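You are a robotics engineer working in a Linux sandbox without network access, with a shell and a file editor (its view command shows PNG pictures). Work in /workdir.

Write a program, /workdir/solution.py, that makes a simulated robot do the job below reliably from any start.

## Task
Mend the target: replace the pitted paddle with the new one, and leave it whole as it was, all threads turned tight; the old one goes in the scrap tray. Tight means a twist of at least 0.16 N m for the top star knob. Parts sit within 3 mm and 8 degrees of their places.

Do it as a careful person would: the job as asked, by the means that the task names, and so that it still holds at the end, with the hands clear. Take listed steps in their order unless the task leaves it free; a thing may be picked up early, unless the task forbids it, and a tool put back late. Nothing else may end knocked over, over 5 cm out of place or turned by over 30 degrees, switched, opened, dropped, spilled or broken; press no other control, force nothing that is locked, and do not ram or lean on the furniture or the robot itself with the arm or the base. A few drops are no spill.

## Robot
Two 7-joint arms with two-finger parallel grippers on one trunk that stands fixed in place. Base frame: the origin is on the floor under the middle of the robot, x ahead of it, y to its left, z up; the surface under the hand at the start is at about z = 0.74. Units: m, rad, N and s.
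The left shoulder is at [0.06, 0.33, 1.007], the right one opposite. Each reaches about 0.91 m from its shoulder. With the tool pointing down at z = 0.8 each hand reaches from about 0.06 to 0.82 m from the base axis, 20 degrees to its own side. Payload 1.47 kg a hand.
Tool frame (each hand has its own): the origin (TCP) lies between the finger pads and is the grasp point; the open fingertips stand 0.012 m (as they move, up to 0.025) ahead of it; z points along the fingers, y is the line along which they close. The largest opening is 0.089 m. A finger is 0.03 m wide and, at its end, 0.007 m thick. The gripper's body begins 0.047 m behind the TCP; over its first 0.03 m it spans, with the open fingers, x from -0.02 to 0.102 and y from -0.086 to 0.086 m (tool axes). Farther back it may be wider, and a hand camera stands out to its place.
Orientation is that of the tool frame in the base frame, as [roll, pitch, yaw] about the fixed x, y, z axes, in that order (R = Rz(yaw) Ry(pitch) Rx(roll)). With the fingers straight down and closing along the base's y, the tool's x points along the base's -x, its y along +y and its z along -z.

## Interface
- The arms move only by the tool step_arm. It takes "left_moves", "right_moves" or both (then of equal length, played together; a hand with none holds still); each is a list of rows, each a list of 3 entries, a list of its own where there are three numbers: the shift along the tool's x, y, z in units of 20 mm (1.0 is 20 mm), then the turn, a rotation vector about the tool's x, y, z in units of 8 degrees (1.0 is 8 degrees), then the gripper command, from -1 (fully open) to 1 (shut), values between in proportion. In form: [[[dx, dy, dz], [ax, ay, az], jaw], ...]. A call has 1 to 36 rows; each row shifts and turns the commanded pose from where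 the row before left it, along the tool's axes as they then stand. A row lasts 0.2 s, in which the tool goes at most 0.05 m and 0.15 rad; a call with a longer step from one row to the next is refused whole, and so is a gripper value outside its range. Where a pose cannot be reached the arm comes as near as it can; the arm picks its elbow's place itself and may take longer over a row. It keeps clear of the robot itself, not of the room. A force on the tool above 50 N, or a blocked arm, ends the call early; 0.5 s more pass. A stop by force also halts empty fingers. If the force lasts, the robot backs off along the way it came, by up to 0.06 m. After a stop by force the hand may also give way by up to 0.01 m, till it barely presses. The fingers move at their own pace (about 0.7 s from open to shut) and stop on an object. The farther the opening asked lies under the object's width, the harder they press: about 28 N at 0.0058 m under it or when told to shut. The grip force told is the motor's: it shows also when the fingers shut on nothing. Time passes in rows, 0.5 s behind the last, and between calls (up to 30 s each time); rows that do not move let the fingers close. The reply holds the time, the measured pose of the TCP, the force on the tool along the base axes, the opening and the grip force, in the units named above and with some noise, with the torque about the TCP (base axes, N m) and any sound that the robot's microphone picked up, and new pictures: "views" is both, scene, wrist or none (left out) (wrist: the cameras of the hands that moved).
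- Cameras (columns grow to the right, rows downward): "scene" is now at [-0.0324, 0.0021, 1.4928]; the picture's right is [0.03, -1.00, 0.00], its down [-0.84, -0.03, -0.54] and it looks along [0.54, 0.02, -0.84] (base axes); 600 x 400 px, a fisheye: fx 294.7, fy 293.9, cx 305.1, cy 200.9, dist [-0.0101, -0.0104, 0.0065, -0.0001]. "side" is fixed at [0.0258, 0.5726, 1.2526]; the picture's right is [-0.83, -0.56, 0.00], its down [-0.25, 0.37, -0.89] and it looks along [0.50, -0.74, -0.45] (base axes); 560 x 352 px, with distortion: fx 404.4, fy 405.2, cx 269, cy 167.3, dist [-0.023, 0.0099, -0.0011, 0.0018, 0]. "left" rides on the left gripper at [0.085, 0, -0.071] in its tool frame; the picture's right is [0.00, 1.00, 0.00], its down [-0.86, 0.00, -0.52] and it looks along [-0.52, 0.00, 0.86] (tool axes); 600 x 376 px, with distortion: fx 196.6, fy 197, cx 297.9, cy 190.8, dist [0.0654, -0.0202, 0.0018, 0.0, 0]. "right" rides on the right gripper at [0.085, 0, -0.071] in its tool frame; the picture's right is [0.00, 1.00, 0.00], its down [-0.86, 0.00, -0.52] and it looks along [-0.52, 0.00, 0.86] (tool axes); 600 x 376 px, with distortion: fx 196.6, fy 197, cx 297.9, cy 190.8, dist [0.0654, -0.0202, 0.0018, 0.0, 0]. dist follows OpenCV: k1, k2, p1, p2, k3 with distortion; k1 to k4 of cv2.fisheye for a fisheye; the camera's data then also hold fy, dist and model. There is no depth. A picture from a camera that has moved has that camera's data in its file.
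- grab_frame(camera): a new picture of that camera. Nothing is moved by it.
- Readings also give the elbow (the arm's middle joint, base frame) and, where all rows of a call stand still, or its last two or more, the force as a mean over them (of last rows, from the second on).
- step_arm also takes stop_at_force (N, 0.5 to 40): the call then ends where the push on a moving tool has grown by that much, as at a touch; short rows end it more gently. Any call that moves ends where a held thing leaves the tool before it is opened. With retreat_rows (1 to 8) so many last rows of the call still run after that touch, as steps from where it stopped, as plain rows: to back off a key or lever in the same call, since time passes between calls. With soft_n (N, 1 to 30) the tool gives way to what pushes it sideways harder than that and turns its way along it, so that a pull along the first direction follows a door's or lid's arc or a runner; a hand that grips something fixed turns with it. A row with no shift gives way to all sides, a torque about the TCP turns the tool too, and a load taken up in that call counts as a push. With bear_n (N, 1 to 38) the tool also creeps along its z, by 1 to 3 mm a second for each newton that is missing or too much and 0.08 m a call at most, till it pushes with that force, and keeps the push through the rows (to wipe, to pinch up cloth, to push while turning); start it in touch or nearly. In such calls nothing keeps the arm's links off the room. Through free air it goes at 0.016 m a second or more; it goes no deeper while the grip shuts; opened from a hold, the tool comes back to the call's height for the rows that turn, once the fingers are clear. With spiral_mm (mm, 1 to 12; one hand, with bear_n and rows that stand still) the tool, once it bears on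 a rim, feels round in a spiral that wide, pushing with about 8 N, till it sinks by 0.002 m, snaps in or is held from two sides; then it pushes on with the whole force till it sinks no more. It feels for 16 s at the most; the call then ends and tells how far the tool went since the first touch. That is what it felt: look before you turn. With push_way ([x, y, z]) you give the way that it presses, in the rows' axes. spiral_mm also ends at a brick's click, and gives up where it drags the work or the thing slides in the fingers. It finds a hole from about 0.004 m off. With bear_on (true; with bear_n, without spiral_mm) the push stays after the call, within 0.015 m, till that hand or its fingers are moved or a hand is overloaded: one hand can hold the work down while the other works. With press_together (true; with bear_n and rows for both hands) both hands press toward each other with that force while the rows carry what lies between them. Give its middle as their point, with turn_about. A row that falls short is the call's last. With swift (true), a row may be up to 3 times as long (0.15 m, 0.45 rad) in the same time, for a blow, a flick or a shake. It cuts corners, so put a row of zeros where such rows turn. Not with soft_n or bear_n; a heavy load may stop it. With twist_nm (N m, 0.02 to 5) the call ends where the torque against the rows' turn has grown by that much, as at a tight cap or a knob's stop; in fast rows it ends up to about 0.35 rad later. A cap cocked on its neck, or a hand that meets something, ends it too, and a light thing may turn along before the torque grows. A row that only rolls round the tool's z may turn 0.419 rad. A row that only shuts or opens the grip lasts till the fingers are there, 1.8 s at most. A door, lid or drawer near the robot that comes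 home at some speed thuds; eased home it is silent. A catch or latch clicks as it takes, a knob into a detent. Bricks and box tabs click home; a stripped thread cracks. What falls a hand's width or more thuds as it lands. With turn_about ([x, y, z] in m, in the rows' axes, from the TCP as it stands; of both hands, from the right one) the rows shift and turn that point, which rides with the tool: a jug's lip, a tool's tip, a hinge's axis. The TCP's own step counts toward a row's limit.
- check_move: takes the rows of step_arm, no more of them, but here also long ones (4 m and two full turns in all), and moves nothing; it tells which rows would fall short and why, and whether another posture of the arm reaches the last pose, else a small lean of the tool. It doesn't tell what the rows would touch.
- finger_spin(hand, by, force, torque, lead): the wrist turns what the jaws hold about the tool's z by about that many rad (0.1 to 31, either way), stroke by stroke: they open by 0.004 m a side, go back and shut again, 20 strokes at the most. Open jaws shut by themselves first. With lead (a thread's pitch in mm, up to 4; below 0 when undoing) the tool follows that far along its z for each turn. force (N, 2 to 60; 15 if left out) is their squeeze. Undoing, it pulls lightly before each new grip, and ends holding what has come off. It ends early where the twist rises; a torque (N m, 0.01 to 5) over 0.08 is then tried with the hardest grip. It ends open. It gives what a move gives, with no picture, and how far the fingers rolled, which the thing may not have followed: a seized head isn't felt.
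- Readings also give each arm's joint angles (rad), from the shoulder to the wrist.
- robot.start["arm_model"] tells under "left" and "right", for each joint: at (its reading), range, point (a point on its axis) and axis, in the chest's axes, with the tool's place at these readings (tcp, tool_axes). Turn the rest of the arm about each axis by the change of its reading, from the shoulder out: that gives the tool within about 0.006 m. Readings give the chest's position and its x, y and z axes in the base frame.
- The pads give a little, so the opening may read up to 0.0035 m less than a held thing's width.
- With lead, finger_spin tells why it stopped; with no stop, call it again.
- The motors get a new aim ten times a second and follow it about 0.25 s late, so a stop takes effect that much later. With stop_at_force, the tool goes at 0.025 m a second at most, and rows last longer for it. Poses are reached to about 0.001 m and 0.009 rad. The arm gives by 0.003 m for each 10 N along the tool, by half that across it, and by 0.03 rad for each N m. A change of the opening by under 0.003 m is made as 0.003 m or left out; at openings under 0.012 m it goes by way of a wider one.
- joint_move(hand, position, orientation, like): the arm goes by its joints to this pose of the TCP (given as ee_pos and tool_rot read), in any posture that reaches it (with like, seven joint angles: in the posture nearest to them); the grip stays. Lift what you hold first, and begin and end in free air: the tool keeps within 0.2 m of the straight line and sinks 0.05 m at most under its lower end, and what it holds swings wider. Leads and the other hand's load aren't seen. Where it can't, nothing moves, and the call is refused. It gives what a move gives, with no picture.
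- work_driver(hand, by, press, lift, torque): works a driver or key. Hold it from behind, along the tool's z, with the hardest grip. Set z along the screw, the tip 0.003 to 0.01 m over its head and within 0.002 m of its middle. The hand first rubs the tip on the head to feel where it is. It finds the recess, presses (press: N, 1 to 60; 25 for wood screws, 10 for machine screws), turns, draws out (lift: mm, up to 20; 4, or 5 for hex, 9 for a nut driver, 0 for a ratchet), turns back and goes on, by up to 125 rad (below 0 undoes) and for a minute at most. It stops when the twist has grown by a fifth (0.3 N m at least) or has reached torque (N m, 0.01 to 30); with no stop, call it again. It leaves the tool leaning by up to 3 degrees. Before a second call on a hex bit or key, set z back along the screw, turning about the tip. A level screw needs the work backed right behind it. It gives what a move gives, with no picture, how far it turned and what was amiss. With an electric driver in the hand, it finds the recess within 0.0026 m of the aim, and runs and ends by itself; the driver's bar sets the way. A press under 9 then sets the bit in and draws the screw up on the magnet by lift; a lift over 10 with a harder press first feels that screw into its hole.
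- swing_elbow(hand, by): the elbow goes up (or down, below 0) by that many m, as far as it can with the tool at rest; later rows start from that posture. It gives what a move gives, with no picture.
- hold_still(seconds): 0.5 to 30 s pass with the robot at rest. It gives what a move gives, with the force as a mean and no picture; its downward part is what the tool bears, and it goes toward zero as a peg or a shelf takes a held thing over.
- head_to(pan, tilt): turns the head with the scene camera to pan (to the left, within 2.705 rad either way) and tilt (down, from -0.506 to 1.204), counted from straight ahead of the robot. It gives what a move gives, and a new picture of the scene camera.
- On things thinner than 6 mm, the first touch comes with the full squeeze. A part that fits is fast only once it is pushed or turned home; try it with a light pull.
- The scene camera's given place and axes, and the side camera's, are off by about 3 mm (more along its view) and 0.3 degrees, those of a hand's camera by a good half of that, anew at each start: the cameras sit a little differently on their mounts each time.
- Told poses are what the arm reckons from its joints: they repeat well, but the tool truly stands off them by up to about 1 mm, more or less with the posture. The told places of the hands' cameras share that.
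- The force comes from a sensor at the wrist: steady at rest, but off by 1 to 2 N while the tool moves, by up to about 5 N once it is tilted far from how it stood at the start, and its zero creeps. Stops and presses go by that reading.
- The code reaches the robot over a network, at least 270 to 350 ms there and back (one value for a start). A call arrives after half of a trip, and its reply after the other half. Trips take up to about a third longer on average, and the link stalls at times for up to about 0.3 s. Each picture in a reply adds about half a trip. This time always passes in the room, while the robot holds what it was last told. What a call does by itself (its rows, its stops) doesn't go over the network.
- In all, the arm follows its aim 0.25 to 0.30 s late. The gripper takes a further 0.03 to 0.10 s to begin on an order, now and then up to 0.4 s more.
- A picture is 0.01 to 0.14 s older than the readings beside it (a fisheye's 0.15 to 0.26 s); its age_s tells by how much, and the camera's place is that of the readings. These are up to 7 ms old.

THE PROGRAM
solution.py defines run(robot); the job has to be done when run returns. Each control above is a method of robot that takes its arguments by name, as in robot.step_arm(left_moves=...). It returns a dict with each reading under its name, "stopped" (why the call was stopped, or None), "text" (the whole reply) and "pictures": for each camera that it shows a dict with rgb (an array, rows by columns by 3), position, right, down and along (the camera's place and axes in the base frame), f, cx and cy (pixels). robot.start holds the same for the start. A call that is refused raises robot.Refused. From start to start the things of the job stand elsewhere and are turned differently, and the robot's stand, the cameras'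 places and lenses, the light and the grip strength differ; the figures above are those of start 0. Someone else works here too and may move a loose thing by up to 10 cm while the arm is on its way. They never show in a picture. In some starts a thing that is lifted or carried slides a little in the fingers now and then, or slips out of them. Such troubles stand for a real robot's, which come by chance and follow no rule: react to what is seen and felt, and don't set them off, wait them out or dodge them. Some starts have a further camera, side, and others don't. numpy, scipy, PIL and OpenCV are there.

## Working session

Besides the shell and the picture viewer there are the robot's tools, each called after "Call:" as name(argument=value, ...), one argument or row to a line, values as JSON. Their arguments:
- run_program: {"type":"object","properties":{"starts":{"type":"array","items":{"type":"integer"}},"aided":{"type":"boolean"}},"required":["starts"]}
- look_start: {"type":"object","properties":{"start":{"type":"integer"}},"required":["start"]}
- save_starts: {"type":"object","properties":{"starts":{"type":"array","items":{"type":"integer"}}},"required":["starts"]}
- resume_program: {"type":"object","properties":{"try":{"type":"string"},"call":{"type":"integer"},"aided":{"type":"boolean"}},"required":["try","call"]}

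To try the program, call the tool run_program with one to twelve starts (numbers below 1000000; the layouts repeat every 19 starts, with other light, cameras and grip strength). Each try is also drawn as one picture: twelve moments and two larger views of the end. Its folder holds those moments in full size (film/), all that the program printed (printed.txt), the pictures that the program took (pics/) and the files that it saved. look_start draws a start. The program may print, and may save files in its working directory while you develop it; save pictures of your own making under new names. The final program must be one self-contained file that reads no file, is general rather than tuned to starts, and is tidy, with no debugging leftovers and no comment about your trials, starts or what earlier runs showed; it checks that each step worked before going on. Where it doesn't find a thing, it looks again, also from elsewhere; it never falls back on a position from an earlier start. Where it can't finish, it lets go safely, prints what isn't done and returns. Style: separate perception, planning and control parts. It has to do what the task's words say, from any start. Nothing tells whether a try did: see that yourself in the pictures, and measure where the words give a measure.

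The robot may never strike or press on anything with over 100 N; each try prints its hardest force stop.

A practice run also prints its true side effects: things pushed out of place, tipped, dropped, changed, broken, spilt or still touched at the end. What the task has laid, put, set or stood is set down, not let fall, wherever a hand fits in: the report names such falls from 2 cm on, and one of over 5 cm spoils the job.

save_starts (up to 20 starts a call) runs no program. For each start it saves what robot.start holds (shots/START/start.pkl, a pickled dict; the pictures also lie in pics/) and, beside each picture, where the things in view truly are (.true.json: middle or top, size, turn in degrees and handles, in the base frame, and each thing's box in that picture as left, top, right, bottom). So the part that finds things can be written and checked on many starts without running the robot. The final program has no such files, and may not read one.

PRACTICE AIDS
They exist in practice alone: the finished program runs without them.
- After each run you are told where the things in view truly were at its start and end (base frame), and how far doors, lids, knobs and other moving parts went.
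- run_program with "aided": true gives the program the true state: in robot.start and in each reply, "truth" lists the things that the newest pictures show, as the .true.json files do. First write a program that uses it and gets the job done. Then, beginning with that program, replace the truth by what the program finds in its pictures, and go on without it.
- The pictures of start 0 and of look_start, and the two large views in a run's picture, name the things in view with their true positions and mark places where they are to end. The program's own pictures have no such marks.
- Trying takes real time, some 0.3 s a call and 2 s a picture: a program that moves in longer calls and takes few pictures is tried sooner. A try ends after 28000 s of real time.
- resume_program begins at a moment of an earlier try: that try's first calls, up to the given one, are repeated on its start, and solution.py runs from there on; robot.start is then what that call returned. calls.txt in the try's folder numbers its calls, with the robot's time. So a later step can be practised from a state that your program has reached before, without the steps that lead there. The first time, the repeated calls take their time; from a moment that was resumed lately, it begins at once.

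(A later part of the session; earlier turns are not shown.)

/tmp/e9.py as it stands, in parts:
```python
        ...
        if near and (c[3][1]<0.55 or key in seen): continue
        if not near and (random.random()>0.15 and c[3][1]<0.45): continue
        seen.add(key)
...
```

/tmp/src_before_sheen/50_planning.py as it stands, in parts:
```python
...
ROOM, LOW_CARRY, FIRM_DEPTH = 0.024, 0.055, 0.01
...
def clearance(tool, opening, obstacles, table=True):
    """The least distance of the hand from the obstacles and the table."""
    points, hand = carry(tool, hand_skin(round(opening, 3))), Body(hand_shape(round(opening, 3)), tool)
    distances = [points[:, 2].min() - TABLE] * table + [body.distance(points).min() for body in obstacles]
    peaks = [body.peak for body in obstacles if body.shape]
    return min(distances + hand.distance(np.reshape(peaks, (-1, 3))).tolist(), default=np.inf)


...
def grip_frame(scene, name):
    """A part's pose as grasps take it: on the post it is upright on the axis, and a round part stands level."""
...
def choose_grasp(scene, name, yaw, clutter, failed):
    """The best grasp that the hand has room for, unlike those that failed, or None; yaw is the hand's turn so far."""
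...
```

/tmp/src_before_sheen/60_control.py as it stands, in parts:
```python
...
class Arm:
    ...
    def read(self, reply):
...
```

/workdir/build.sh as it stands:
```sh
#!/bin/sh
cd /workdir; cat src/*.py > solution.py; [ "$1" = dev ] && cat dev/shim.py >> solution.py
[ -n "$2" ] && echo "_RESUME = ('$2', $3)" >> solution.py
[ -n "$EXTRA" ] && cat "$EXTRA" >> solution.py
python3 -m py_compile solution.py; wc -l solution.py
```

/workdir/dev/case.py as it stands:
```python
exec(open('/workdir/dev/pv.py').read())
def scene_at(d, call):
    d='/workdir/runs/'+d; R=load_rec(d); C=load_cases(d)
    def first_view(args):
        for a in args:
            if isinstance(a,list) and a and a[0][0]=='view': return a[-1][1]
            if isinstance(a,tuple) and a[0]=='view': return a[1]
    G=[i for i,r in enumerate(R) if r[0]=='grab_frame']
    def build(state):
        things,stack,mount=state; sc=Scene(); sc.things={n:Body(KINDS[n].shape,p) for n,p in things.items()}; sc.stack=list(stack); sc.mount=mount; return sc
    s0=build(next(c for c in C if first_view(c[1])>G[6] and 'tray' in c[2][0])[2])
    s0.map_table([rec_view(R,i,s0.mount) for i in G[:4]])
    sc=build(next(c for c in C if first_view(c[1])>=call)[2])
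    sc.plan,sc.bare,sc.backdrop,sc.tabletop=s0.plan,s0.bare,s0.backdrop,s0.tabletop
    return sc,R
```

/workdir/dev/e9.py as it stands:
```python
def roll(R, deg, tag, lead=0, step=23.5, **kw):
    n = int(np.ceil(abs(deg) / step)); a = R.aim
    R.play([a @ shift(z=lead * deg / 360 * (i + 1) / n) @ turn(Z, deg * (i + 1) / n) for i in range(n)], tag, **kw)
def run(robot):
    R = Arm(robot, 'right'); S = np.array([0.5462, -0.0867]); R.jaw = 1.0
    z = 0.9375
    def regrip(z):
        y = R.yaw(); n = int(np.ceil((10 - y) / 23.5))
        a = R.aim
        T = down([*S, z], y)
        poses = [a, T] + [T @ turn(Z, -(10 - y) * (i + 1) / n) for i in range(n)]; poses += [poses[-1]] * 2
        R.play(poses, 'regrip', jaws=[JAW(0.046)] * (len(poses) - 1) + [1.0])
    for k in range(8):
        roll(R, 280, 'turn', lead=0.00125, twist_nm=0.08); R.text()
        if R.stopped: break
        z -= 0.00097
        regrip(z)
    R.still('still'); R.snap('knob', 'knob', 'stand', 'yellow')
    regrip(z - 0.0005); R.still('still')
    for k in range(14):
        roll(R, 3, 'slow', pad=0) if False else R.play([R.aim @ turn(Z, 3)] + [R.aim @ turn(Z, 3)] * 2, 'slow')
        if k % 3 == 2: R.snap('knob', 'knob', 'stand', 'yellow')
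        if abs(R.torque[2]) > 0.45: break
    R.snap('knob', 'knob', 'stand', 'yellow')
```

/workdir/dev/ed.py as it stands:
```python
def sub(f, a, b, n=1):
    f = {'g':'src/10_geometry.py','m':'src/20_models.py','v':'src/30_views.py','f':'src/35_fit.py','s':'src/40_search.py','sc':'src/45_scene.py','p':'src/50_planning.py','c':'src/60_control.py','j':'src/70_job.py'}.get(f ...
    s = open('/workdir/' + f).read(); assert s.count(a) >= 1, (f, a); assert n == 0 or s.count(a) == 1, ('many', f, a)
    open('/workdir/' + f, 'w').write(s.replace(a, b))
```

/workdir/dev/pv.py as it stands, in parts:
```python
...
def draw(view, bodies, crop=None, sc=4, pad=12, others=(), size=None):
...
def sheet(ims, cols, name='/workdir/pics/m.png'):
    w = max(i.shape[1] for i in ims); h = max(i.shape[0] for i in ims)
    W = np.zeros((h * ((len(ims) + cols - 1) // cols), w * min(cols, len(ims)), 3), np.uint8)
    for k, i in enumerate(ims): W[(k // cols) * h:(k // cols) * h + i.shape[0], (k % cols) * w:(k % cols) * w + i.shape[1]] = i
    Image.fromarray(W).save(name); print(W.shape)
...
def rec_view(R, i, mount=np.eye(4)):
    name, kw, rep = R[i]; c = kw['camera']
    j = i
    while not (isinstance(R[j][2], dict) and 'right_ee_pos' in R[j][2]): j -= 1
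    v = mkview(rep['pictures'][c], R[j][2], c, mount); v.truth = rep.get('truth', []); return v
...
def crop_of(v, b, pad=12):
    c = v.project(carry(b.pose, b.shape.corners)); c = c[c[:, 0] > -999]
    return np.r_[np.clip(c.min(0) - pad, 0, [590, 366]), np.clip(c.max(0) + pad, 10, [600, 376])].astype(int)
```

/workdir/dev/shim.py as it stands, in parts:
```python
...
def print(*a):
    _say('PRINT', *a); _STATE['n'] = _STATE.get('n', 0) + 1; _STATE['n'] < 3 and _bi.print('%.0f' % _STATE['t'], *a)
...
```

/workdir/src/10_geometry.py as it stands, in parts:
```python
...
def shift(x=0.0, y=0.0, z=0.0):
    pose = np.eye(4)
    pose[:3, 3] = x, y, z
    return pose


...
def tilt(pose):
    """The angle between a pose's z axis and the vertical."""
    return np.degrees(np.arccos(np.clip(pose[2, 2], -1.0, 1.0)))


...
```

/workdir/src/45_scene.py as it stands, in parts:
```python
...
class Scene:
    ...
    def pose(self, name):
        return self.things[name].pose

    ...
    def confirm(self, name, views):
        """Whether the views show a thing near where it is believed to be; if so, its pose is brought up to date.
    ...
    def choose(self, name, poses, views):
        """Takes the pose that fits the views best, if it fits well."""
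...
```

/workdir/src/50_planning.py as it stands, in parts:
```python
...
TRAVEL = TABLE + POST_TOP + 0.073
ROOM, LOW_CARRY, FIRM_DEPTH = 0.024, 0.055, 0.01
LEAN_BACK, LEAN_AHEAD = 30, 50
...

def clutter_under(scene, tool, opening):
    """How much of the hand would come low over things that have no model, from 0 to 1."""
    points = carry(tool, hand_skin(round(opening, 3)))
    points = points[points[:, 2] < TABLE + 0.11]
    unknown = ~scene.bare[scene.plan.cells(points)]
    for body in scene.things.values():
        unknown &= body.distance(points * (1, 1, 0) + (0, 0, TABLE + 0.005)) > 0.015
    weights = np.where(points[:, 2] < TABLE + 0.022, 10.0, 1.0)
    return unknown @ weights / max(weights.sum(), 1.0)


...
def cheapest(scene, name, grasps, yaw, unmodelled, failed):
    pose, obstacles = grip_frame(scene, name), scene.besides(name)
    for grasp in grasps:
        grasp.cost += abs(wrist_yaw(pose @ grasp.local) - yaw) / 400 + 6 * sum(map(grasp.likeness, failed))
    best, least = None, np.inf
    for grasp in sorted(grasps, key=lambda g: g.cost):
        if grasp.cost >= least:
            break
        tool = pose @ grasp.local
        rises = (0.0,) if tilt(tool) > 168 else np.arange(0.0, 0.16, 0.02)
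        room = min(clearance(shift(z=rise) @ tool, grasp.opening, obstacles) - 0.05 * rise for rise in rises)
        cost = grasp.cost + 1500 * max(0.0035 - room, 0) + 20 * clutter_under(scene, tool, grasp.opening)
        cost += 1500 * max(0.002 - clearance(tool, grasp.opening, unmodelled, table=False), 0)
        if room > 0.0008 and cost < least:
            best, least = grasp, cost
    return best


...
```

```bash
cd /workdir && sed -i 's/if not near and (random.random()>0.15 and c\[3\]\[1\]<0.45): continue/if not near and random.random()>(0.01 if c[3][1]<0.5 else 0.12): continue/; s/for d in sorted(glob.glob(.\/workdir\/runs\/03\[012\]_start\*.))/for d in sorted(glob.glob("\/workdir\/runs\/032_start*"))/' /tmp/e9.py && (OMP_NUM_THREADS=1 OPENBLAS_NUM_THREADS=1 nohup python3 /tmp/e9.py > /tmp/e9.out 2>&1 &) ; cat > /tmp/e10.py <<'E'
import pickle,sys,numpy as np
def load_rec(d):
    out = []; f = open(d + '/rec.pkl', 'rb')
    while True:
        try: out.append(pickle.load(f))
        except EOFError: return out
R=load_rec('/workdir/runs/'+sys.argv[1]); last={}; t=0
for i,(n,kw,rep) in enumerate(R):
    if not isinstance(rep,dict): continue
    t=rep.get('time_s',t)
    for x in rep.get('truth',[]):
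        if x['name'] in sys.argv[2:] and 'centre' in x:
            c=np.array(x['centre'])
            if x['name'] not in last or np.linalg.norm(last[x['name']][0]-c)>0.002:
                print(i,t,x['name'],c,x.get('yaw'),x.get('tilt'),'| last seen',last.get(x['name'],(0,0,0))[1:])
            last[x['name']]=(c,i,t)
E
python3 /tmp/e10.py 042_start36 "scrap tray"; python3 /tmp/e10.py 042_start32 "top star knob" | tail -5
```

```text
0 0.0 scrap tray [0.385 0.14  0.755] -90.0 0 | last seen (0, 0)
176 441.9 scrap tray [0.383 0.143 0.755] -89.0 0 | last seen (175, 436.1)
177 443.6 scrap tray [0.383 0.143 0.773] -89.0 1 | last seen (176, 441.9)
178 445.9 scrap tray [0.384 0.144 0.966] -89.0 1 | last seen (177, 443.6)
179 447.2 scrap tray [0.407 0.075 0.966] -90.0 1 | last seen (178, 445.9)
181 450.1 scrap tray [0.447 0.009 0.965] -130.0 1 | last seen (180, 447.2)
183 452.6 scrap tray [0.409 0.074 0.966] -90.0 1 | last seen (182, 450.1)
184 453.9 scrap tray [0.41  0.075 0.968] -91.0 2 | last seen (183, 452.6)
185 455.8 scrap tray [0.41  0.075 0.812] -91.0 3 | last seen (184, 453.9)
186 458.7 scrap tray [0.409 0.075 0.764] -91.0 2 | last seen (185, 455.8)
187 460.4 scrap tray [0.41  0.075 0.762] -91.0 4 | last seen (186, 458.7)
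188 461.7 scrap tray [0.412 0.076 0.761] -93.0 3 | last seen (187, 460.4)
384 856.3 scrap tray [0.415 0.078 0.762] -92.0 4 | last seen (383, 854.6)
412 917.8 scrap tray [0.418 0.08  0.762] -90.0 4 | last seen (411, 915.9)
461 1028.7 scrap tray [0.423 0.084 0.761] -90.0 4 | last seen (460, 1027.2)
59 169.1 top star knob [0.395 0.035 0.964] -38.0 8 | last seen (58, 167.6)
60 170.7 top star knob [0.395 0.036 0.814] -38.0 8 | last seen (59, 169.1)
61 172.1 top star knob [0.376 0.074 0.755] -115.0 62 | last seen (60, 170.7)
96 251.4 top star knob [0.344 0.101 0.755] 165.0 60 | last seen (95, 250.1)
97 253.2 top star knob [0.033 0.667 0.014] -15.0 180 | last seen (96, 251.4)
```

```bash
cd /workdir && python3 - <<'E'
exec(open('/workdir/dev/ed.py').read())
sub('p','''        room = min(clearance(shift(z=rise) @ tool, grasp.opening, obstacles) - 0.05 * rise for rise in rises)
''','''        room = min(clearance(shift(z=rise) @ tool, grasp.opening, obstacles) - 0.05 * rise for rise in rises)
        nothing_between = clearance(tool @ shift(z=-0.004), grasp.girth, obstacles) > 0.0008
''')
sub('p','''        if room > 0.0008 and cost < least:''','''        if room > 0.0008 and nothing_between and cost < least:''')
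E
cat > /tmp/e11.py <<'E'
exec(open('/workdir/dev/case.py').read())
sc,R=scene_at('042_start36',172)
n='upper sleeve'
vs=[rec_view(R,i,sc.mount) for i in (170,172)]
print([t for t in vs[1].truth if t['name']=='brass sleeve'][-1], [t for t in vs[1].truth if t['name']=='brass sleeve'][0]['centre'])
print(sc.choose(n,[sc.pose(n)],vs), sc.confirm(n,vs), sc.pose(n))
t=time.time(); g=choose_grasp(sc,n,0,[],[]); print(time.time()-t)
tool=grip_frame(sc,n)@g.local
print(g.makeshift,g.girth,g.opening,tool,tilt(tool))
sheet([draw(v,[sc.things[n]],crop=crop_of(v,sc.things[n],40),size=400) for v in vs],2)
E
OMP_NUM_THREADS=1 python3 /tmp/e11.py; cat /tmp/e9.out
```

```text
{'name': 'brass sleeve', 'centre': [0.314, 0.052, 0.748], 'size': [0.018, 0.018, 0.022], 'yaw': -89.0, 'tilt': 90, 'foot_top_z': [0.737, 0.76]} [0.47, -0.083, 0.813]
True True [[ 0.    -0.03   1.     0.314]
 [ 0.018  0.999  0.03   0.051]
 [-1.     0.018  0.001  0.749]
 [ 0.     0.     0.     1.   ]]
10.38930892944336
True 0.022680933524187596 0.0406809335241876 [[ 0.018  1.     0.01   0.313]
 [ 0.866 -0.021  0.5    0.038]
 [ 0.5    0.    -0.866  0.771]
 [ 0.     0.     0.     1.   ]] 150.00000000000003
(392, 800, 3)
```

View /workdir/pics/m.png

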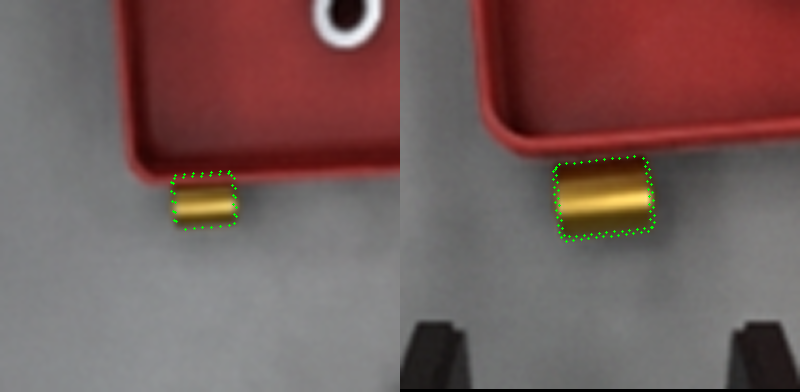

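```bash
cd /workdir && python3 - <<'E'
exec(open('/workdir/dev/ed.py').read())
sub('p','''        nothing_between = clearance(tool @ shift(z=-0.004), grasp.girth, obstacles) > 0.0008
''','')
sub('p','''        if room > 0.0008 and nothing_between and cost < least:''','''        if room > LEAST_ROOM and cost < least and shuts_freely(tool, grasp, obstacles):''')
sub('p','''def clutter_under(''','''def shuts_freely(tool, grasp, obstacles):
    """Whether the fingers can close on a part without catching something else as well."""
    return clearance(tool @ shift(z=-0.004), grasp.girth, obstacles) > LEAST_ROOM


def clutter_under(''')
sub('p','''ROOM, LOW_CARRY, FIRM_DEPTH = 0.024, 0.055, 0.01''','''ROOM, LEAST_ROOM, LOW_CARRY, FIRM_DEPTH = 0.024, 0.0008, 0.055, 0.01''')
E
sleep 120; cat /tmp/e9.out; pgrep -af e9.py
```

```text
   ('fallen', 1, 'new') 30 supp min 0.76 p10 0.97 med 0.99 max 1.00 >.65: 30 | xy med 0.9 p90 1.7 max 6.5 | z med 0.8 p10 -0.4 p90 1.6 tilt p90 4
   ('fallen', 1, 'old') 30 supp min 0.80 p10 0.95 med 0.99 max 1.00 >.65: 30 | xy med 0.9 p90 1.8 max 5.5 | z med 0.5 p10 -0.5 p90 1.9 tilt p90 4
   ('fallen', 2, 'new') 55 supp min 0.56 p10 0.62 med 0.74 max 1.00 >.65: 40 | xy med 1.2 p90 4.6 max 7.1 | z med -0.5 p10 -2.1 p90 0.6 tilt p90 172
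   ('fallen', 2, 'old') 55 supp min 0.54 p10 0.61 med 0.73 max 1.00 >.65: 40 | xy med 1.1 p90 3.6 max 5.5 | z med -0.9 p10 -6.4 p90 0.8 tilt p90 172
   ('false', 0, 'new') 94 supp min 0.00 p10 0.12 med 0.32 max 0.75 >.65: 2 | xy med 0.0 p90 0.0 max 0.0 | z med 0.0 p10 0.0 p90 0.0 tilt p90 0
   ('false', 0, 'old') 94 supp min 0.00 p10 0.12 med 0.33 max 0.74 >.65: 3 | xy med 0.0 p90 0.0 max 0.0 | z med 0.0 p10 0.0 p90 0.0 tilt p90 0
   ('upright', 1, 'new') 52 supp min 0.90 p10 0.95 med 0.98 max 1.00 >.65: 52 | xy med 1.0 p90 1.6 max 2.4 | z med 0.1 p10 -0.4 p90 0.2 tilt p90 2
   ('upright', 1, 'old') 52 supp min 0.89 p10 0.95 med 0.98 max 1.00 >.65: 52 | xy med 1.1 p90 1.8 max 2.6 | z med -0.7 p10 -1.2 p90 -0.3 tilt p90 2
   ('upright', 2, 'new') 32 supp min 0.91 p10 0.94 med 0.98 max 1.00 >.65: 32 | xy med 0.9 p90 1.8 max 2.1 | z med -0.2 p10 -0.4 p90 0.0 tilt p90 2
   ('upright', 2, 'old') 32 supp min 0.92 p10 0.94 med 0.98 max 1.00 >.65: 32 | xy med 1.0 p90 1.8 max 2.9 | z med -0.9 p10 -1.5 p90 0.1 tilt p90 2
```

```bash
cd /workdir && ./build.sh dev && awk 'length>120' src/*.py
```

```text
2122 solution.py
```

Call:
run_program(
  starts=[130,131,132,133,134,135,136,137,138,139,140,141],
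  aided=true,
)

```text
start 130: the program ran to its end; ended at 594 s after 246 calls; force stops 0; side effects: none; picture: runs/043_start130/film.png
truly, at the start (base frame, m): target stand middle [0.559, -0.15, 0.826], turned -98.0 degrees; white paddle middle [0.554, -0.19, 0.789], turned -98.0 degrees; brass sleeve middle [0.559, -0.15, 0.813], turned -98.0 degrees; new paddle middle [0.405, -0.349, 0.755], turned 104.0 degrees; brass sleeve middle [0.559, -0.15, 0.861], turned -98.0 degrees; yellow paddle middle [0.554, -0.19, 0.884], turned -98.0 degrees; top star knob middle [0.559, -0.15, 0.914], turned -98.0 degrees; pitted paddle middle [0.565, -0.11, 0.836], turned 82.0 degrees; scrap tray top [0.435, 0.09, 0.744], turned -90.0 degrees; scrap tray middle [0.435, 0.09, 0.755], turned -90.0 degrees; wooden peg block middle [0.399, -0.32, 0.765], turned -84.0 degrees
truly, at the end (base frame, m): target stand middle [0.559, -0.15, 0.826], turned -98.0 degrees; white paddle middle [0.554, -0.19, 0.789], turned -98.0 degrees; brass sleeve middle [0.559, -0.15, 0.813], turned -98.0 degrees; new paddle middle [0.564, -0.11, 0.836], turned 83.0 degrees; brass sleeve middle [0.559, -0.15, 0.861], turned 21.0 degrees; yellow paddle middle [0.555, -0.19, 0.884], turned -96.0 degrees; top star knob middle [0.559, -0.15, 0.914], turned -167.0 degrees; pitted paddle middle [0.434, 0.092, 0.763], turned 48.0 degrees; scrap tray top [0.435, 0.09, 0.744], turned -90.0 degrees; wooden peg block middle [0.399, -0.32, 0.765], turned -84.0 degrees; patch pack middle [0.345, -0.48, 0.749], turned -86.0 degrees; mop box middle [0.445, -0.48, 0.748], turned -86.0 degrees; mailer left inner wall middle [0.38, -0.608, 0.741], turned to 0.0 degrees (shut 90.0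, open 0.0)
truly, parts that move: mailer left inner wall turns from 90 (shut) to 0 (open) degrees: 0 at the start, 0 to 0 on the way, 0 at the end; mailer left wall top turns from 90 (shut) to 0 (open) degrees: 0 at the start, 0 to 0 on the way, 0 at the end; mailer left lid wing turns from 90 (shut) to 0 (open) degrees: 0 at the start, 0 to 0 on the way, 0 at the end; mailer left outer wall turns from 90 (shut) to 0 (open) degrees: -0 at the start, -0 to -0 on the way, -0 at the end; mailer left back ear turns from 90 (shut) to 0 (open) degrees: 0 at the start, 0 to 0 on the way, 0 at the end

start 131: the program ran to its end; ended at 592 s after 232 calls; force stops 0; side effects: none; picture: runs/043_start131/film.png
truly, at the start (base frame, m): target stand middle [0.47, -0.083, 0.826], turned -70.0 degrees; white paddle middle [0.484, -0.121, 0.789], turned -70.0 degrees; brass sleeve middle [0.47, -0.083, 0.813], turned -70.0 degrees; new paddle middle [0.332, -0.106, 0.759], turned 151.0 degrees; brass sleeve middle [0.47, -0.082, 0.861], turned -70.0 degrees; yellow paddle middle [0.484, -0.12, 0.884], turned -70.0 degrees; top star knob middle [0.47, -0.083, 0.914], turned -70.0 degrees; pitted paddle middle [0.457, -0.044, 0.837], turned 110.0 degrees; scrap tray top [0.385, 0.14, 0.744], turned -90.0 degrees; wooden peg block middle [0.39, -0.27, 0.765], turned -90.0 degrees; scrap tray middle [0.385, 0.14, 0.755], turned -90.0 degrees
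truly, at the end (base frame, m): target stand middle [0.47, -0.082, 0.826], turned -70.0 degrees; white paddle middle [0.484, -0.12, 0.789], turned -70.0 degrees; brass sleeve middle [0.47, -0.082, 0.813], turned -70.0 degrees; new paddle middle [0.456, -0.044, 0.836], turned 110.0 degrees; brass sleeve middle [0.47, -0.082, 0.861], turned -9.0 degrees; yellow paddle middle [0.483, -0.12, 0.884], turned -70.0 degrees; top star knob middle [0.47, -0.082, 0.914], turned -97.0 degrees; pitted paddle middle [0.386, 0.14, 0.763], turned 56.0 degrees; scrap tray top [0.385, 0.141, 0.744], turned -90.0 degrees; patch pack middle [0.295, -0.43, 0.749], turned -86.0 degrees; mop box middle [0.395, -0.43, 0.748], turned -86.0 degrees; wooden peg block middle [0.39, -0.27, 0.765], turned -90.0 degrees; mailer left inner wall middle [0.33, -0.558, 0.741], turned to 0.0 degrees (shut 90.0, open 0.0); mailer left wall top middle [0.33, -0.59, 0.741], turned to 0.0 degrees (shut 90.0, open 0.0); mailer left outer wall middle [0.33, -0.622, 0.741], turned to -0.0 degrees (shut 90.0, open 0.0)
truly, parts that move: mailer left inner wall turns from 90 (shut) to 0 (open) degrees: 0 at the start, 0 to 0 on the way, 0 at the end; mailer left wall top turns from 90 (shut) to 0 (open) degrees: 0 at the start, 0 to 0 on the way, 0 at the end; mailer left outer wall turns from 90 (shut) to 0 (open) degrees: -0 at the start, -0 to -0 on the way, -0 at the end; mailer left lid wing turns from 90 (shut) to 0 (open) degrees: 0 at the start, 0 to 0 on the way, 0 at the end; mailer left back ear turns from 90 (shut) to 0 (open) degrees: 0 at the start, 0 to 0 on the way, 0 at the end

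start 132: the program ran to its end; ended at 583 s after 237 calls; force stops 0; side effects: none; picture: runs/043_start132/film.png
truly, at the start (base frame, m): target stand middle [0.392, -0.096, 0.826], turned -113.0 degrees; white paddle middle [0.377, -0.133, 0.789], turned -113.0 degrees; brass sleeve middle [0.392, -0.096, 0.813], turned -113.0 degrees; new paddle middle [0.51, -0.321, 0.773], turned -43.0 degrees; brass sleeve middle [0.393, -0.096, 0.861], turned -113.0 degrees; yellow paddle middle [0.377, -0.133, 0.884], turned -113.0 degrees; top star knob middle [0.392, -0.096, 0.914], turned -113.0 degrees; pitted paddle middle [0.408, -0.059, 0.836], turned 67.0 degrees; scrap tray top [0.435, 0.14, 0.744], turned -90.0 degrees; scrap tray middle [0.435, 0.14, 0.755], turned -90.0 degrees
truly, at the end (base frame, m): target stand middle [0.393, -0.096, 0.826], turned -113.0 degrees; white paddle middle [0.377, -0.133, 0.789], turned -113.0 degrees; brass sleeve middle [0.393, -0.096, 0.813], turned -113.0 degrees; new paddle middle [0.409, -0.059, 0.836], turned 65.0 degrees; brass sleeve middle [0.393, -0.096, 0.861], turned 44.0 degrees; yellow paddle middle [0.377, -0.133, 0.884], turned -113.0 degrees; top star knob middle [0.393, -0.096, 0.914], turned -138.0 degrees; pitted paddle middle [0.438, 0.141, 0.763], turned 51.0 degrees; scrap tray top [0.435, 0.14, 0.744], turned -90.0 degrees; patch pack middle [0.345, -0.43, 0.749], turned -86.0 degrees; mop box middle [0.445, -0.43, 0.748], turned -86.0 degrees; wooden peg block middle [0.488, -0.303, 0.765], turned -86.0 degrees; mailer left inner wall middle [0.38, -0.558, 0.741], turned to 0.0 degrees (shut 90.0, open 0.0); mailer left wall top middle [0.38, -0.59, 0.741], turned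 to 0.0 degrees (shut 90.0, open 0.0); mailer left outer wall middle [0.38, -0.622, 0.741], turned to -0.0 degrees (shut 90.0, open 0.0); mailer left front ear middle [0.296, -0.63, 0.741], turned to -0.0 degrees (shut 90.0, open 0.0)
truly, parts that move: mailer left inner wall turns from 90 (shut) to 0 (open) degrees: 0 at the start, 0 to 0 on the way, 0 at the end; mailer left wall top turns from 90 (shut) to 0 (open) degrees: 0 at the start, 0 to 0 on the way, 0 at the end; mailer left outer wall turns from 90 (shut) to 0 (open) degrees: -0 at the start, -0 to -0 on the way, -0 at the end; mailer left front ear turns from 90 (shut) to 0 (open) degrees: -0 at the start, -0 to -0 on the way, -0 at the end; mailer left lid wing turns from 90 (shut) to 0 (open) degrees: 0 at the start, 0 to 0 on the way, 0 at the end; mailer left back ear turns from 90 (shut) to 0 (open) degrees: 0 at the start, 0 to 0 on the way, 0 at the end

start 133: the program ran to its end; ended at 608 s after 249 calls; force stops 0; side effects: none; picture: runs/043_start133/film.png
truly, at the start (base frame, m): target stand middle [0.546, -0.087, 0.826], turned -110.0 degrees; white paddle middle [0.532, -0.125, 0.789], turned -110.0 degrees; brass sleeve middle [0.546, -0.087, 0.813], turned -110.0 degrees; new paddle middle [0.398, -0.357, 0.746], turned 167.0 degrees; brass sleeve middle [0.546, -0.087, 0.861], turned -110.0 degrees; yellow paddle middle [0.532, -0.125, 0.884], turned -110.0 degrees; top star knob middle [0.546, -0.087, 0.914], turned -110.0 degrees; pitted paddle middle [0.56, -0.049, 0.837], turned 70.0 degrees; scrap tray top [0.485, 0.14, 0.744], turned -90.0 degrees; scrap tray middle [0.485, 0.14, 0.755], turned -90.0 degrees; wooden peg block middle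 [0.442, -0.272, 0.765], turned -97.0 degrees
truly, at the end (base frame, m): target stand middle [0.546, -0.087, 0.826], turned -110.0 degrees; white paddle middle [0.533, -0.125, 0.789], turned -110.0 degrees; brass sleeve middle [0.546, -0.087, 0.813], turned -110.0 degrees; new paddle middle [0.56, -0.049, 0.836], turned 70.0 degrees; brass sleeve middle [0.546, -0.087, 0.861], turned -10.0 degrees; yellow paddle middle [0.533, -0.125, 0.884], turned -108.0 degrees; top star knob middle [0.546, -0.087, 0.914], turned -100.0 degrees; pitted paddle middle [0.487, 0.143, 0.763], turned 48.0 degrees; scrap tray top [0.485, 0.14, 0.744], turned -90.0 degrees; patch pack middle [0.395, -0.43, 0.749], turned -86.0 degrees; wooden peg block middle [0.442, -0.272, 0.765], turned -97.0 degrees; mop box middle [0.495, -0.43, 0.748], turned -86.0 degrees; mailer left inner wall middle [0.43, -0.558, 0.741], turned to 0.0 degrees (shut 90.0, open 0.0); mailer left wall top middle [0.43, -0.59, 0.741], turned to 0.0 degrees (shut 90.0, open 0.0); mailer left front ear middle [0.346, -0.63, 0.741], turned to -0.0 degrees (shut 90.0, open 0.0)
truly, parts that move: mailer left inner wall turns from 90 (shut) to 0 (open) degrees: 0 at the start, 0 to 0 on the way, 0 at the end; mailer left wall top turns from 90 (shut) to 0 (open) degrees: 0 at the start, 0 to 0 on the way, 0 at the end; mailer left front ear turns from 90 (shut) to 0 (open) degrees: -0 at the start, -0 to -0 on the way, -0 at the end; mailer left back ear turns from 90 (shut) to 0 (open) degrees: 0 at the start, 0 to 0 on the way, 0 at the end; mailer left lid wing turns from 90 (shut) to 0 (open) degrees: 0 at the start, 0 to 0 on the way, 0 at the end; mailer left outer wall turns from 90 (shut) to 0 (open) degrees: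 -0 at the start, -0 to -0 on the way, -0 at the end

start 134: the program ran to its end; ended at 683 s after 265 calls; force stops 0; side effects: none; picture: runs/043_start134/film.png
truly, at the start (base frame, m): target stand middle [0.392, -0.056, 0.826], turned -19.0 degrees; white paddle middle [0.43, -0.069, 0.789], turned -19.0 degrees; brass sleeve middle [0.392, -0.056, 0.813], turned -19.0 degrees; new paddle middle [0.284, -0.213, 0.756], turned -28.0 degrees; brass sleeve middle [0.392, -0.056, 0.861], turned -19.0 degrees; yellow paddle middle [0.43, -0.069, 0.884], turned -19.0 degrees; top star knob middle [0.392, -0.056, 0.914], turned -19.0 degrees; pitted paddle middle [0.354, -0.043, 0.837], turned 161.0 degrees; scrap tray top [0.385, 0.19, 0.744], turned -90.0 degrees; wooden peg block middle [0.383, -0.225, 0.765], turned -94.0 degrees; scrap tray middle [0.385, 0.19, 0.755], turned -90.0 degrees
truly, at the end (base frame, m): target stand middle [0.392, -0.056, 0.826], turned -19.0 degrees; white paddle middle [0.43, -0.069, 0.789], turned -20.0 degrees; brass sleeve middle [0.392, -0.056, 0.813], turned -20.0 degrees; new paddle middle [0.355, -0.043, 0.836], turned 160.0 degrees; brass sleeve middle [0.392, -0.056, 0.861], turned 94.0 degrees; yellow paddle middle [0.43, -0.069, 0.884], turned -19.0 degrees; top star knob middle [0.392, -0.056, 0.914], turned 76.0 degrees; pitted paddle middle [0.387, 0.188, 0.763], turned 58.0 degrees; scrap tray top [0.385, 0.19, 0.744], turned -90.0 degrees; patch pack middle [0.295, -0.38, 0.749], turned -86.0 degrees; mop box middle [0.395, -0.38, 0.748], turned -86.0 degrees; wooden peg block middle [0.383, -0.225, 0.765], turned -94.0 degrees; mailer left inner wall middle [0.33, -0.508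, 0.741], turned to 0.0 degrees (shut 90.0, open 0.0); mailer left wall top middle [0.33, -0.54, 0.741], turned to 0.0 degrees (shut 90.0, open 0.0); mailer left outer wall middle [0.33, -0.572, 0.741], turned to -0.0 degrees (shut 90.0, open 0.0); mailer left front ear middle [0.246, -0.58, 0.741], turned to -0.0 degrees (shut 90.0, open 0.0)
truly, parts that move: mailer left inner wall turns from 90 (shut) to 0 (open) degrees: 0 at the start, 0 to 0 on the way, 0 at the end; mailer left wall top turns from 90 (shut) to 0 (open) degrees: 0 at the start, 0 to 0 on the way, 0 at the end; mailer left outer wall turns from 90 (shut) to 0 (open) degrees: -0 at the start, -0 to -0 on the way, -0 at the end; mailer left front ear turns from 90 (shut) to 0 (open) degrees: -0 at the start, -0 to -0 on the way, -0 at the end; mailer left lid wing turns from 90 (shut) to 0 (open) degrees: 0 at the start, 0 to 0 on the way, 0 at the end; mailer left back ear turns from 90 (shut) to 0 (open) degrees: 0 at the start, 0 to 0 on the way, 0 at the end
465 Trying to screw the knob on tight: the fingers did not get hold of the knob

start 135: the program ran to its end; ended at 604 s after 233 calls; force stops 0; side effects: none; picture: runs/043_start135/film.png
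truly, at the start (base frame, m): target stand middle [0.454, -0.075, 0.826], turned -98.0 degrees; white paddle middle [0.449, -0.115, 0.789], turned -98.0 degrees; brass sleeve middle [0.454, -0.075, 0.813], turned -98.0 degrees; new paddle middle [0.278, -0.196, 0.759], turned -65.0 degrees; brass sleeve middle [0.454, -0.075, 0.861], turned -98.0 degrees; yellow paddle middle [0.449, -0.115, 0.884], turned -98.0 degrees; top star knob middle [0.454, -0.075, 0.914], turned -98.0 degrees; pitted paddle middle [0.46, -0.035, 0.837], turned 82.0 degrees; scrap tray top [0.435, 0.14, 0.744], turned -90.0 degrees; wooden peg block middle [0.402, -0.288, 0.765], turned -80.0 degrees; scrap tray middle [0.435, 0.14, 0.755], turned -90.0 degrees; target leaflet middle [0.678, -0.151, 0.873], turned -100.0 degrees; patch pack middle [0.345, -0.43, 0.749], turned -86.0 degrees
truly, at the end (base frame, m): target stand middle [0.454, -0.075, 0.826], turned -98.0 degrees; white paddle middle [0.449, -0.115, 0.789], turned -98.0 degrees; brass sleeve middle [0.454, -0.075, 0.813], turned -98.0 degrees; new paddle middle [0.459, -0.035, 0.836], turned 84.0 degrees; brass sleeve middle [0.454, -0.075, 0.861], turned 43.0 degrees; yellow paddle middle [0.449, -0.115, 0.884], turned -98.0 degrees; top star knob middle [0.454, -0.075, 0.914], turned -110.0 degrees; pitted paddle middle [0.436, 0.142, 0.763], turned 51.0 degrees; scrap tray top [0.435, 0.14, 0.744], turned -90.0 degrees; patch pack middle [0.345, -0.43, 0.749], turned -86.0 degrees; wooden peg block middle [0.402, -0.288, 0.765], turned -80.0 degrees; mop box middle [0.445, -0.43, 0.748], turned -86.0 degrees; mailer left inner wall middle [0.38, -0.558, 0.741], turned to 0.0 degrees (shut 90.0, open 0.0); mailer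 left wall top middle [0.38, -0.59, 0.741], turned to 0.0 degrees (shut 90.0, open 0.0); mailer left outer wall middle [0.38, -0.622, 0.741], turned to -0.0 degrees (shut 90.0, open 0.0); mailer left front ear middle [0.296, -0.63, 0.741], turned to -0.0 degrees (shut 90.0, open 0.0)
truly, parts that move: mailer left inner wall turns from 90 (shut) to 0 (open) degrees: 0 at the start, 0 to 0 on the way, 0 at the end; mailer left wall top turns from 90 (shut) to 0 (open) degrees: 0 at the start, 0 to 0 on the way, 0 at the end; mailer left outer wall turns from 90 (shut) to 0 (open) degrees: -0 at the start, -0 to -0 on the way, -0 at the end; mailer left front ear turns from 90 (shut) to 0 (open) degrees: -0 at the start, -0 to -0 on the way, -0 at the end; mailer left lid wing turns from 90 (shut) to 0 (open) degrees: 0 at the start, 0 to 0 on the way, 0 at the end; mailer left back ear turns from 90 (shut) to 0 (open) degrees: 0 at the start, 0 to 0 on the way, 0 at the end

start 136: the program ran to its end; ended at 634 s after 253 calls; force stops 0; side effects: none; picture: runs/043_start136/film.png
truly, at the start (base frame, m): target stand middle [0.478, -0.062, 0.826], turned -51.0 degrees; white paddle middle [0.503, -0.094, 0.789], turned -51.0 degrees; brass sleeve middle [0.478, -0.062, 0.813], turned -51.0 degrees; new paddle middle [0.257, -0.282, 0.773], turned -141.0 degrees; brass sleeve middle [0.478, -0.062, 0.861], turned -51.0 degrees; yellow paddle middle [0.503, -0.094, 0.884], turned -51.0 degrees; top star knob middle [0.478, -0.062, 0.914], turned -51.0 degrees; pitted paddle middle [0.453, -0.03, 0.836], turned 129.0 degrees; scrap tray top [0.385, 0.14, 0.744], turned -90.0 degrees; scrap tray middle [0.385, 0.14, 0.755],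 turned -90.0 degrees; wooden peg block middle [0.34, -0.273, 0.765], turned -101.0 degrees; patch pack middle [0.295, -0.43, 0.749], turned -86.0 degrees; mop box middle [0.395, -0.43, 0.748], turned -86.0 degrees
truly, at the end (base frame, m): target stand middle [0.478, -0.062, 0.826], turned -51.0 degrees; white paddle middle [0.503, -0.094, 0.789], turned -52.0 degrees; brass sleeve middle [0.478, -0.062, 0.813], turned -52.0 degrees; new paddle middle [0.452, -0.031, 0.836], turned 130.0 degrees; brass sleeve middle [0.478, -0.062, 0.861], turned 155.0 degrees; yellow paddle middle [0.503, -0.094, 0.884], turned -52.0 degrees; top star knob middle [0.478, -0.062, 0.914], turned -81.0 degrees; pitted paddle middle [0.386, 0.139, 0.763], turned 55.0 degrees; scrap tray top [0.385, 0.14, 0.744], turned -90.0 degrees; patch pack middle [0.295, -0.43, 0.749], turned -86.0 degrees; wooden peg block middle [0.34, -0.273, 0.765], turned -101.0 degrees; mop box middle [0.395, -0.43, 0.748], turned -86.0 degrees; mailer left inner wall middle [0.33, -0.558, 0.741], turned to 0.0 degrees (shut 90.0, open 0.0); mailer left wall top middle [0.33, -0.59, 0.741], turned to 0.0 degrees (shut 90.0, open 0.0); mailer left outer wall middle [0.33, -0.622, 0.741], turned to -0.0 degrees (shut 90.0, open 0.0)
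truly, parts that move: mailer left inner wall turns from 90 (shut) to 0 (open) degrees: 0 at the start, 0 to 0 on the way, 0 at the end; mailer left wall top turns from 90 (shut) to 0 (open) degrees: 0 at the start, 0 to 0 on the way, 0 at the end; mailer left outer wall turns from 90 (shut) to 0 (open) degrees: -0 at the start, -0 to -0 on the way, -0 at the end; mailer left lid wing turns from 90 (shut) to 0 (open) degrees: 0 at the start, 0 to 0 on the way, 0 at the end; mailer left back ear turns from 90 (shut) to 0 (open) degrees: 0 at the start, 0 to 0 on the way, 0 at the end; mailer left front ear turns from 90 (shut) to 0 (open) degrees: -0 at the start, -0 to -0 on the way, -0 at the end

start 137: the program ran to its end; ended at 659 s after 258 calls; force stops 0; side effects: none; picture: runs/043_start137/film.png
truly, at the start (base frame, m): target stand middle [0.395, -0.177, 0.826], turned -94.0 degrees; white paddle middle [0.392, -0.217, 0.789], turned -94.0 degrees; brass sleeve middle [0.395, -0.177, 0.813], turned -94.0 degrees; new paddle middle [0.576, -0.223, 0.759], turned -43.0 degrees; brass sleeve middle [0.395, -0.176, 0.861], turned -94.0 degrees; yellow paddle middle [0.392, -0.217, 0.884], turned -94.0 degrees; top star knob middle [0.395, -0.177, 0.914], turned -94.0 degrees; pitted paddle middle [0.398, -0.136, 0.837], turned 86.0 degrees; scrap tray top [0.435, 0.04, 0.744], turned -90.0 degrees; scrap tray middle [0.435, 0.04, 0.755], turned -90.0 degrees
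truly, at the end (base frame, m): target stand middle [0.395, -0.177, 0.826], turned -94.0 degrees; white paddle middle [0.392, -0.217, 0.789], turned -94.0 degrees; brass sleeve middle [0.395, -0.177, 0.813], turned -94.0 degrees; new paddle middle [0.398, -0.137, 0.836], turned 85.0 degrees; brass sleeve middle [0.395, -0.177, 0.861], turned -139.0 degrees; yellow paddle middle [0.392, -0.217, 0.884], turned -93.0 degrees; top star knob middle [0.395, -0.177, 0.914], turned -76.0 degrees; pitted paddle middle [0.438, 0.042, 0.763], turned 45.0 degrees; scrap tray top [0.435, 0.04, 0.744], turned -90.0 degrees; wooden peg block middle [0.44, -0.37, 0.765], turned -90.0 degrees; patch pack middle [0.345, -0.53, 0.749], turned -86.0 degrees; mop box middle [0.445, -0.53, 0.748], turned -86.0 degrees
truly, parts that move: mailer left inner wall turns from 90 (shut) to 0 (open) degrees: 0 at the start, 0 to 0 on the way, 0 at the end

start 138: the program ran to its end; ended at 628 s after 252 calls; force stops 0; side effects: none; picture: runs/043_start138/film.png
truly, at the start (base frame, m): target stand middle [0.621, -0.07, 0.826], turned -98.0 degrees; white paddle middle [0.615, -0.11, 0.789], turned -98.0 degrees; brass sleeve middle [0.621, -0.07, 0.813], turned -98.0 degrees; new paddle middle [0.453, -0.145, 0.759], turned 136.0 degrees; brass sleeve middle [0.621, -0.069, 0.861], turned -98.0 degrees; yellow paddle middle [0.615, -0.11, 0.884], turned -98.0 degrees; top star knob middle [0.621, -0.07, 0.914], turned -98.0 degrees; pitted paddle middle [0.626, -0.029, 0.836], turned 82.0 degrees; scrap tray top [0.485, 0.14, 0.744], turned -90.0 degrees; wooden peg block middle [0.49, -0.27, 0.765], turned -90.0 degrees; scrap tray middle [0.485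, 0.14, 0.755], turned -90.0 degrees
truly, at the end (base frame, m): target stand middle [0.621, -0.07, 0.826], turned -98.0 degrees; white paddle middle [0.615, -0.109, 0.789], turned -98.0 degrees; brass sleeve middle [0.621, -0.069, 0.813], turned -98.0 degrees; new paddle middle [0.627, -0.03, 0.836], turned 81.0 degrees; brass sleeve middle [0.621, -0.069, 0.861], turned 137.0 degrees; yellow paddle middle [0.616, -0.11, 0.884], turned -97.0 degrees; top star knob middle [0.621, -0.07, 0.914], turned 168.0 degrees; pitted paddle middle [0.487, 0.142, 0.763], turned 48.0 degrees; scrap tray top [0.486, 0.141, 0.744], turned -90.0 degrees; patch pack middle [0.395, -0.43, 0.749], turned -86.0 degrees; mop box middle [0.495, -0.43, 0.748], turned -86.0 degrees; wooden peg block middle [0.49, -0.27, 0.765], turned -90.0 degrees; mailer left inner wall middle [0.43, -0.558, 0.741], turned to 0.0 degrees (shut 90.0, open 0.0); mailer left wall top middle [0.43, -0.59, 0.741], turned to 0.0 degrees (shut 90.0, open 0.0); mailer left front ear middle [0.346, -0.63, 0.741], turned to -0.0 degrees (shut 90.0, open 0.0)
truly, parts that move: mailer left inner wall turns from 90 (shut) to 0 (open) degrees: 0 at the start, 0 to 0 on the way, 0 at the end; mailer left wall top turns from 90 (shut) to 0 (open) degrees: 0 at the start, 0 to 0 on the way, 0 at the end; mailer left front ear turns from 90 (shut) to 0 (open) degrees: -0 at the start, -0 to -0 on the way, -0 at the end; mailer left back ear turns from 90 (shut) to 0 (open) degrees: 0 at the start, 0 to 0 on the way, 0 at the end; mailer left lid wing turns from 90 (shut) to 0 (open) degrees: 0 at the start, 0 to 0 on the way, 0 at the end

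start 139: the program ran to its end; ended at 740 s after 287 calls; force stops 0; side effects: none; picture: runs/043_start139/film.png
truly, at the start (base frame, m): target stand middle [0.474, -0.197, 0.826], turned -100.0 degrees; white paddle middle [0.467, -0.237, 0.789], turned -100.0 degrees; brass sleeve middle [0.474, -0.197, 0.813], turned -100.0 degrees; new paddle middle [0.437, -0.456, 0.746], turned -12.0 degrees; brass sleeve middle [0.474, -0.197, 0.861], turned -100.0 degrees; yellow paddle middle [0.467, -0.237, 0.884], turned -100.0 degrees; top star knob middle [0.474, -0.197, 0.914], turned -100.0 degrees; pitted paddle middle [0.482, -0.157, 0.837], turned 80.0 degrees; scrap tray top [0.435, 0.04, 0.744], turned -90.0 degrees; wooden peg block middle [0.504, -0.391, 0.765], turned -101.0 degrees; mop box middle [0.445, -0.531, 0.748], turned -86.0 degrees; patch pack middle [0.345, -0.53, 0.749], turned -86.0 degrees; mailer left inner wall middle [0.38, -0.658, 0.741], turned to 0.0 degrees (shut 90.0, open 0.0); scrap tray middle [0.435, 0.04, 0.755], turned -90.0 degrees
truly, at the end (base frame, m): target stand middle [0.474, -0.197, 0.826], turned -100.0 degrees; white paddle middle [0.467, -0.237, 0.789], turned -100.0 degrees; brass sleeve middle [0.474, -0.197, 0.813], turned -100.0 degrees; new paddle middle [0.481, -0.158, 0.836], turned 80.0 degrees; brass sleeve middle [0.474, -0.197, 0.861], turned -14.0 degrees; yellow paddle middle [0.469, -0.237, 0.884], turned -98.0 degrees; top star knob middle [0.474, -0.197, 0.914], turned -106.0 degrees; pitted paddle middle [0.434, 0.04, 0.763], turned 44.0 degrees; scrap tray top [0.435, 0.04, 0.744], turned -90.0 degrees; patch pack middle [0.345, -0.53, 0.749], turned -86.0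 degrees; wooden peg block middle [0.504, -0.391, 0.765], turned -101.0 degrees; mop box middle [0.445, -0.531, 0.748], turned -86.0 degrees
truly, parts that move: mailer left inner wall turns from 90 (shut) to 0 (open) degrees: 0 at the start, 0 to 0 on the way, 0 at the end; mailer left wall top turns from 90 (shut) to 0 (open) degrees: 0 at the start, 0 to 0 on the way, 0 at the end; mailer left outer wall turns from 90 (shut) to 0 (open) degrees: -0 at the start, -0 to -0 on the way, -0 at the end; mailer left back ear turns from 90 (shut) to 0 (open) degrees: 0 at the start, 0 to 0 on the way, 0 at the end; mailer left lid wing turns from 90 (shut) to 0 (open) degrees: 0 at the start, 0 to 0 on the way, 0 at the end
428 Trying to put back the sleeve: the upper sleeve is not where it was

start 140: the program ran to its end; ended at 590 s after 237 calls; force stops 0; side effects: none; picture: runs/043_start140/film.png
truly, at the start (base frame, m): target stand middle [0.372, -0.078, 0.826], turned -105.0 degrees; white paddle middle [0.362, -0.117, 0.789], turned -105.0 degrees; brass sleeve middle [0.372, -0.078, 0.813], turned -105.0 degrees; new paddle middle [0.262, -0.239, 0.759], turned -100.0 degrees; brass sleeve middle [0.373, -0.078, 0.861], turned -105.0 degrees; yellow paddle middle [0.362, -0.117, 0.884], turned -105.0 degrees; top star knob middle [0.372, -0.078, 0.914], turned -105.0 degrees; pitted paddle middle [0.383, -0.039, 0.836], turned 75.0 degrees; scrap tray top [0.385, 0.14, 0.744], turned -90.0 degrees; wooden peg block middle [0.39, -0.27, 0.765], turned -90.0 degrees; scrap tray middle [0.385, 0.14, 0.755], turned -90.0 degrees
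truly, at the end (base frame, m): target stand middle [0.373, -0.078, 0.826], turned -105.0 degrees; white paddle middle [0.362, -0.117, 0.789], turned -105.0 degrees; brass sleeve middle [0.373, -0.078, 0.813], turned -105.0 degrees; new paddle middle [0.383, -0.039, 0.836], turned 75.0 degrees; brass sleeve middle [0.373, -0.078, 0.861], turned 35.0 degrees; yellow paddle middle [0.363, -0.117, 0.884], turned -104.0 degrees; top star knob middle [0.373, -0.078, 0.914], turned 32.0 degrees; pitted paddle middle [0.387, 0.141, 0.763], turned 55.0 degrees; scrap tray top [0.385, 0.14, 0.744], turned -90.0 degrees; patch pack middle [0.295, -0.43, 0.749], turned -86.0 degrees; mop box middle [0.395, -0.43, 0.748], turned -86.0 degrees; wooden peg block middle [0.39, -0.27, 0.765], turned -90.0 degrees; mailer left inner wall middle [0.33, -0.558, 0.741], turned to 0.0 degrees (shut 90.0, open 0.0); mailer left wall top middle [0.33, -0.59, 0.741], turned to 0.0 degrees (shut 90.0, open 0.0); mailer left outer wall middle [0.33, -0.622, 0.741], turned to -0.0 degrees (shut 90.0, open 0.0)
truly, parts that move: mailer left inner wall turns from 90 (shut) to 0 (open) degrees: 0 at the start, 0 to 0 on the way, 0 at the end; mailer left wall top turns from 90 (shut) to 0 (open) degrees: 0 at the start, 0 to 0 on the way, 0 at the end; mailer left outer wall turns from 90 (shut) to 0 (open) degrees: -0 at the start, -0 to -0 on the way, -0 at the end; mailer left lid wing turns from 90 (shut) to 0 (open) degrees: 0 at the start, 0 to 0 on the way, 0 at the end; mailer left back ear turns from 90 (shut) to 0 (open) degrees: 0 at the start, 0 to 0 on the way, 0 at the end

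start 141: the program ran to its end; ended at 689 s after 254 calls; force stops 0; side effects: none; picture: runs/043_start141/film.png
truly, at the start (base frame, m): target stand middle [0.478, -0.116, 0.826], turned -94.0 degrees; white paddle middle [0.475, -0.157, 0.789], turned -94.0 degrees; brass sleeve middle [0.478, -0.116, 0.813], turned -94.0 degrees; new paddle middle [0.61, -0.265, 0.759], turned -34.0 degrees; brass sleeve middle [0.478, -0.116, 0.861], turned -94.0 degrees; yellow paddle middle [0.475, -0.157, 0.884], turned -94.0 degrees; top star knob middle [0.478, -0.116, 0.914], turned -94.0 degrees; pitted paddle middle [0.481, -0.076, 0.837], turned 86.0 degrees; scrap tray top [0.535, 0.09, 0.744], turned -90.0 degrees; wooden peg block middle [0.53, -0.319, 0.765], turned -106.0 degrees; patch pack middle [0.445, -0.48, 0.749], turned -86.0 degrees; mop box middle [0.545, -0.48, 0.748], turned -86.0 degrees
truly, at the end (base frame, m): target stand middle [0.478, -0.116, 0.826], turned -94.0 degrees; white paddle middle [0.476, -0.156, 0.789], turned -92.0 degrees; brass sleeve middle [0.478, -0.116, 0.813], turned -93.0 degrees; new paddle middle [0.48, -0.076, 0.836], turned 87.0 degrees; brass sleeve middle [0.478, -0.116, 0.861], turned 81.0 degrees; yellow paddle middle [0.474, -0.157, 0.884], turned -95.0 degrees; top star knob middle [0.478, -0.116, 0.914], turned -146.0 degrees; pitted paddle middle [0.536, 0.091, 0.763], turned 42.0 degrees; scrap tray top [0.535, 0.09, 0.744], turned -90.0 degrees; patch pack middle [0.445, -0.48, 0.749], turned -86.0 degrees; wooden peg block middle [0.53, -0.319, 0.765], turned -106.0 degrees; mop box middle [0.545, -0.48, 0.748], turned -86.0 degrees
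truly, parts that move: mailer left inner wall turns from 90 (shut) to 0 (open) degrees: 0 at the start, 0 to 0 on the way, 0 at the end; mailer left wall top turns from 90 (shut) to 0 (open) degrees: 0 at the start, 0 to 0 on the way, 0 at the end; mailer left back ear turns from 90 (shut) to 0 (open) degrees: 0 at the start, 0 to 0 on the way, 0 at the end; mailer left outer wall turns from 90 (shut) to 0 (open) degrees: -0 at the start, -0 to -0 on the way, -0 at the end
431 Trying to put back the yellow paddle: the part slipped out of the fingers
```

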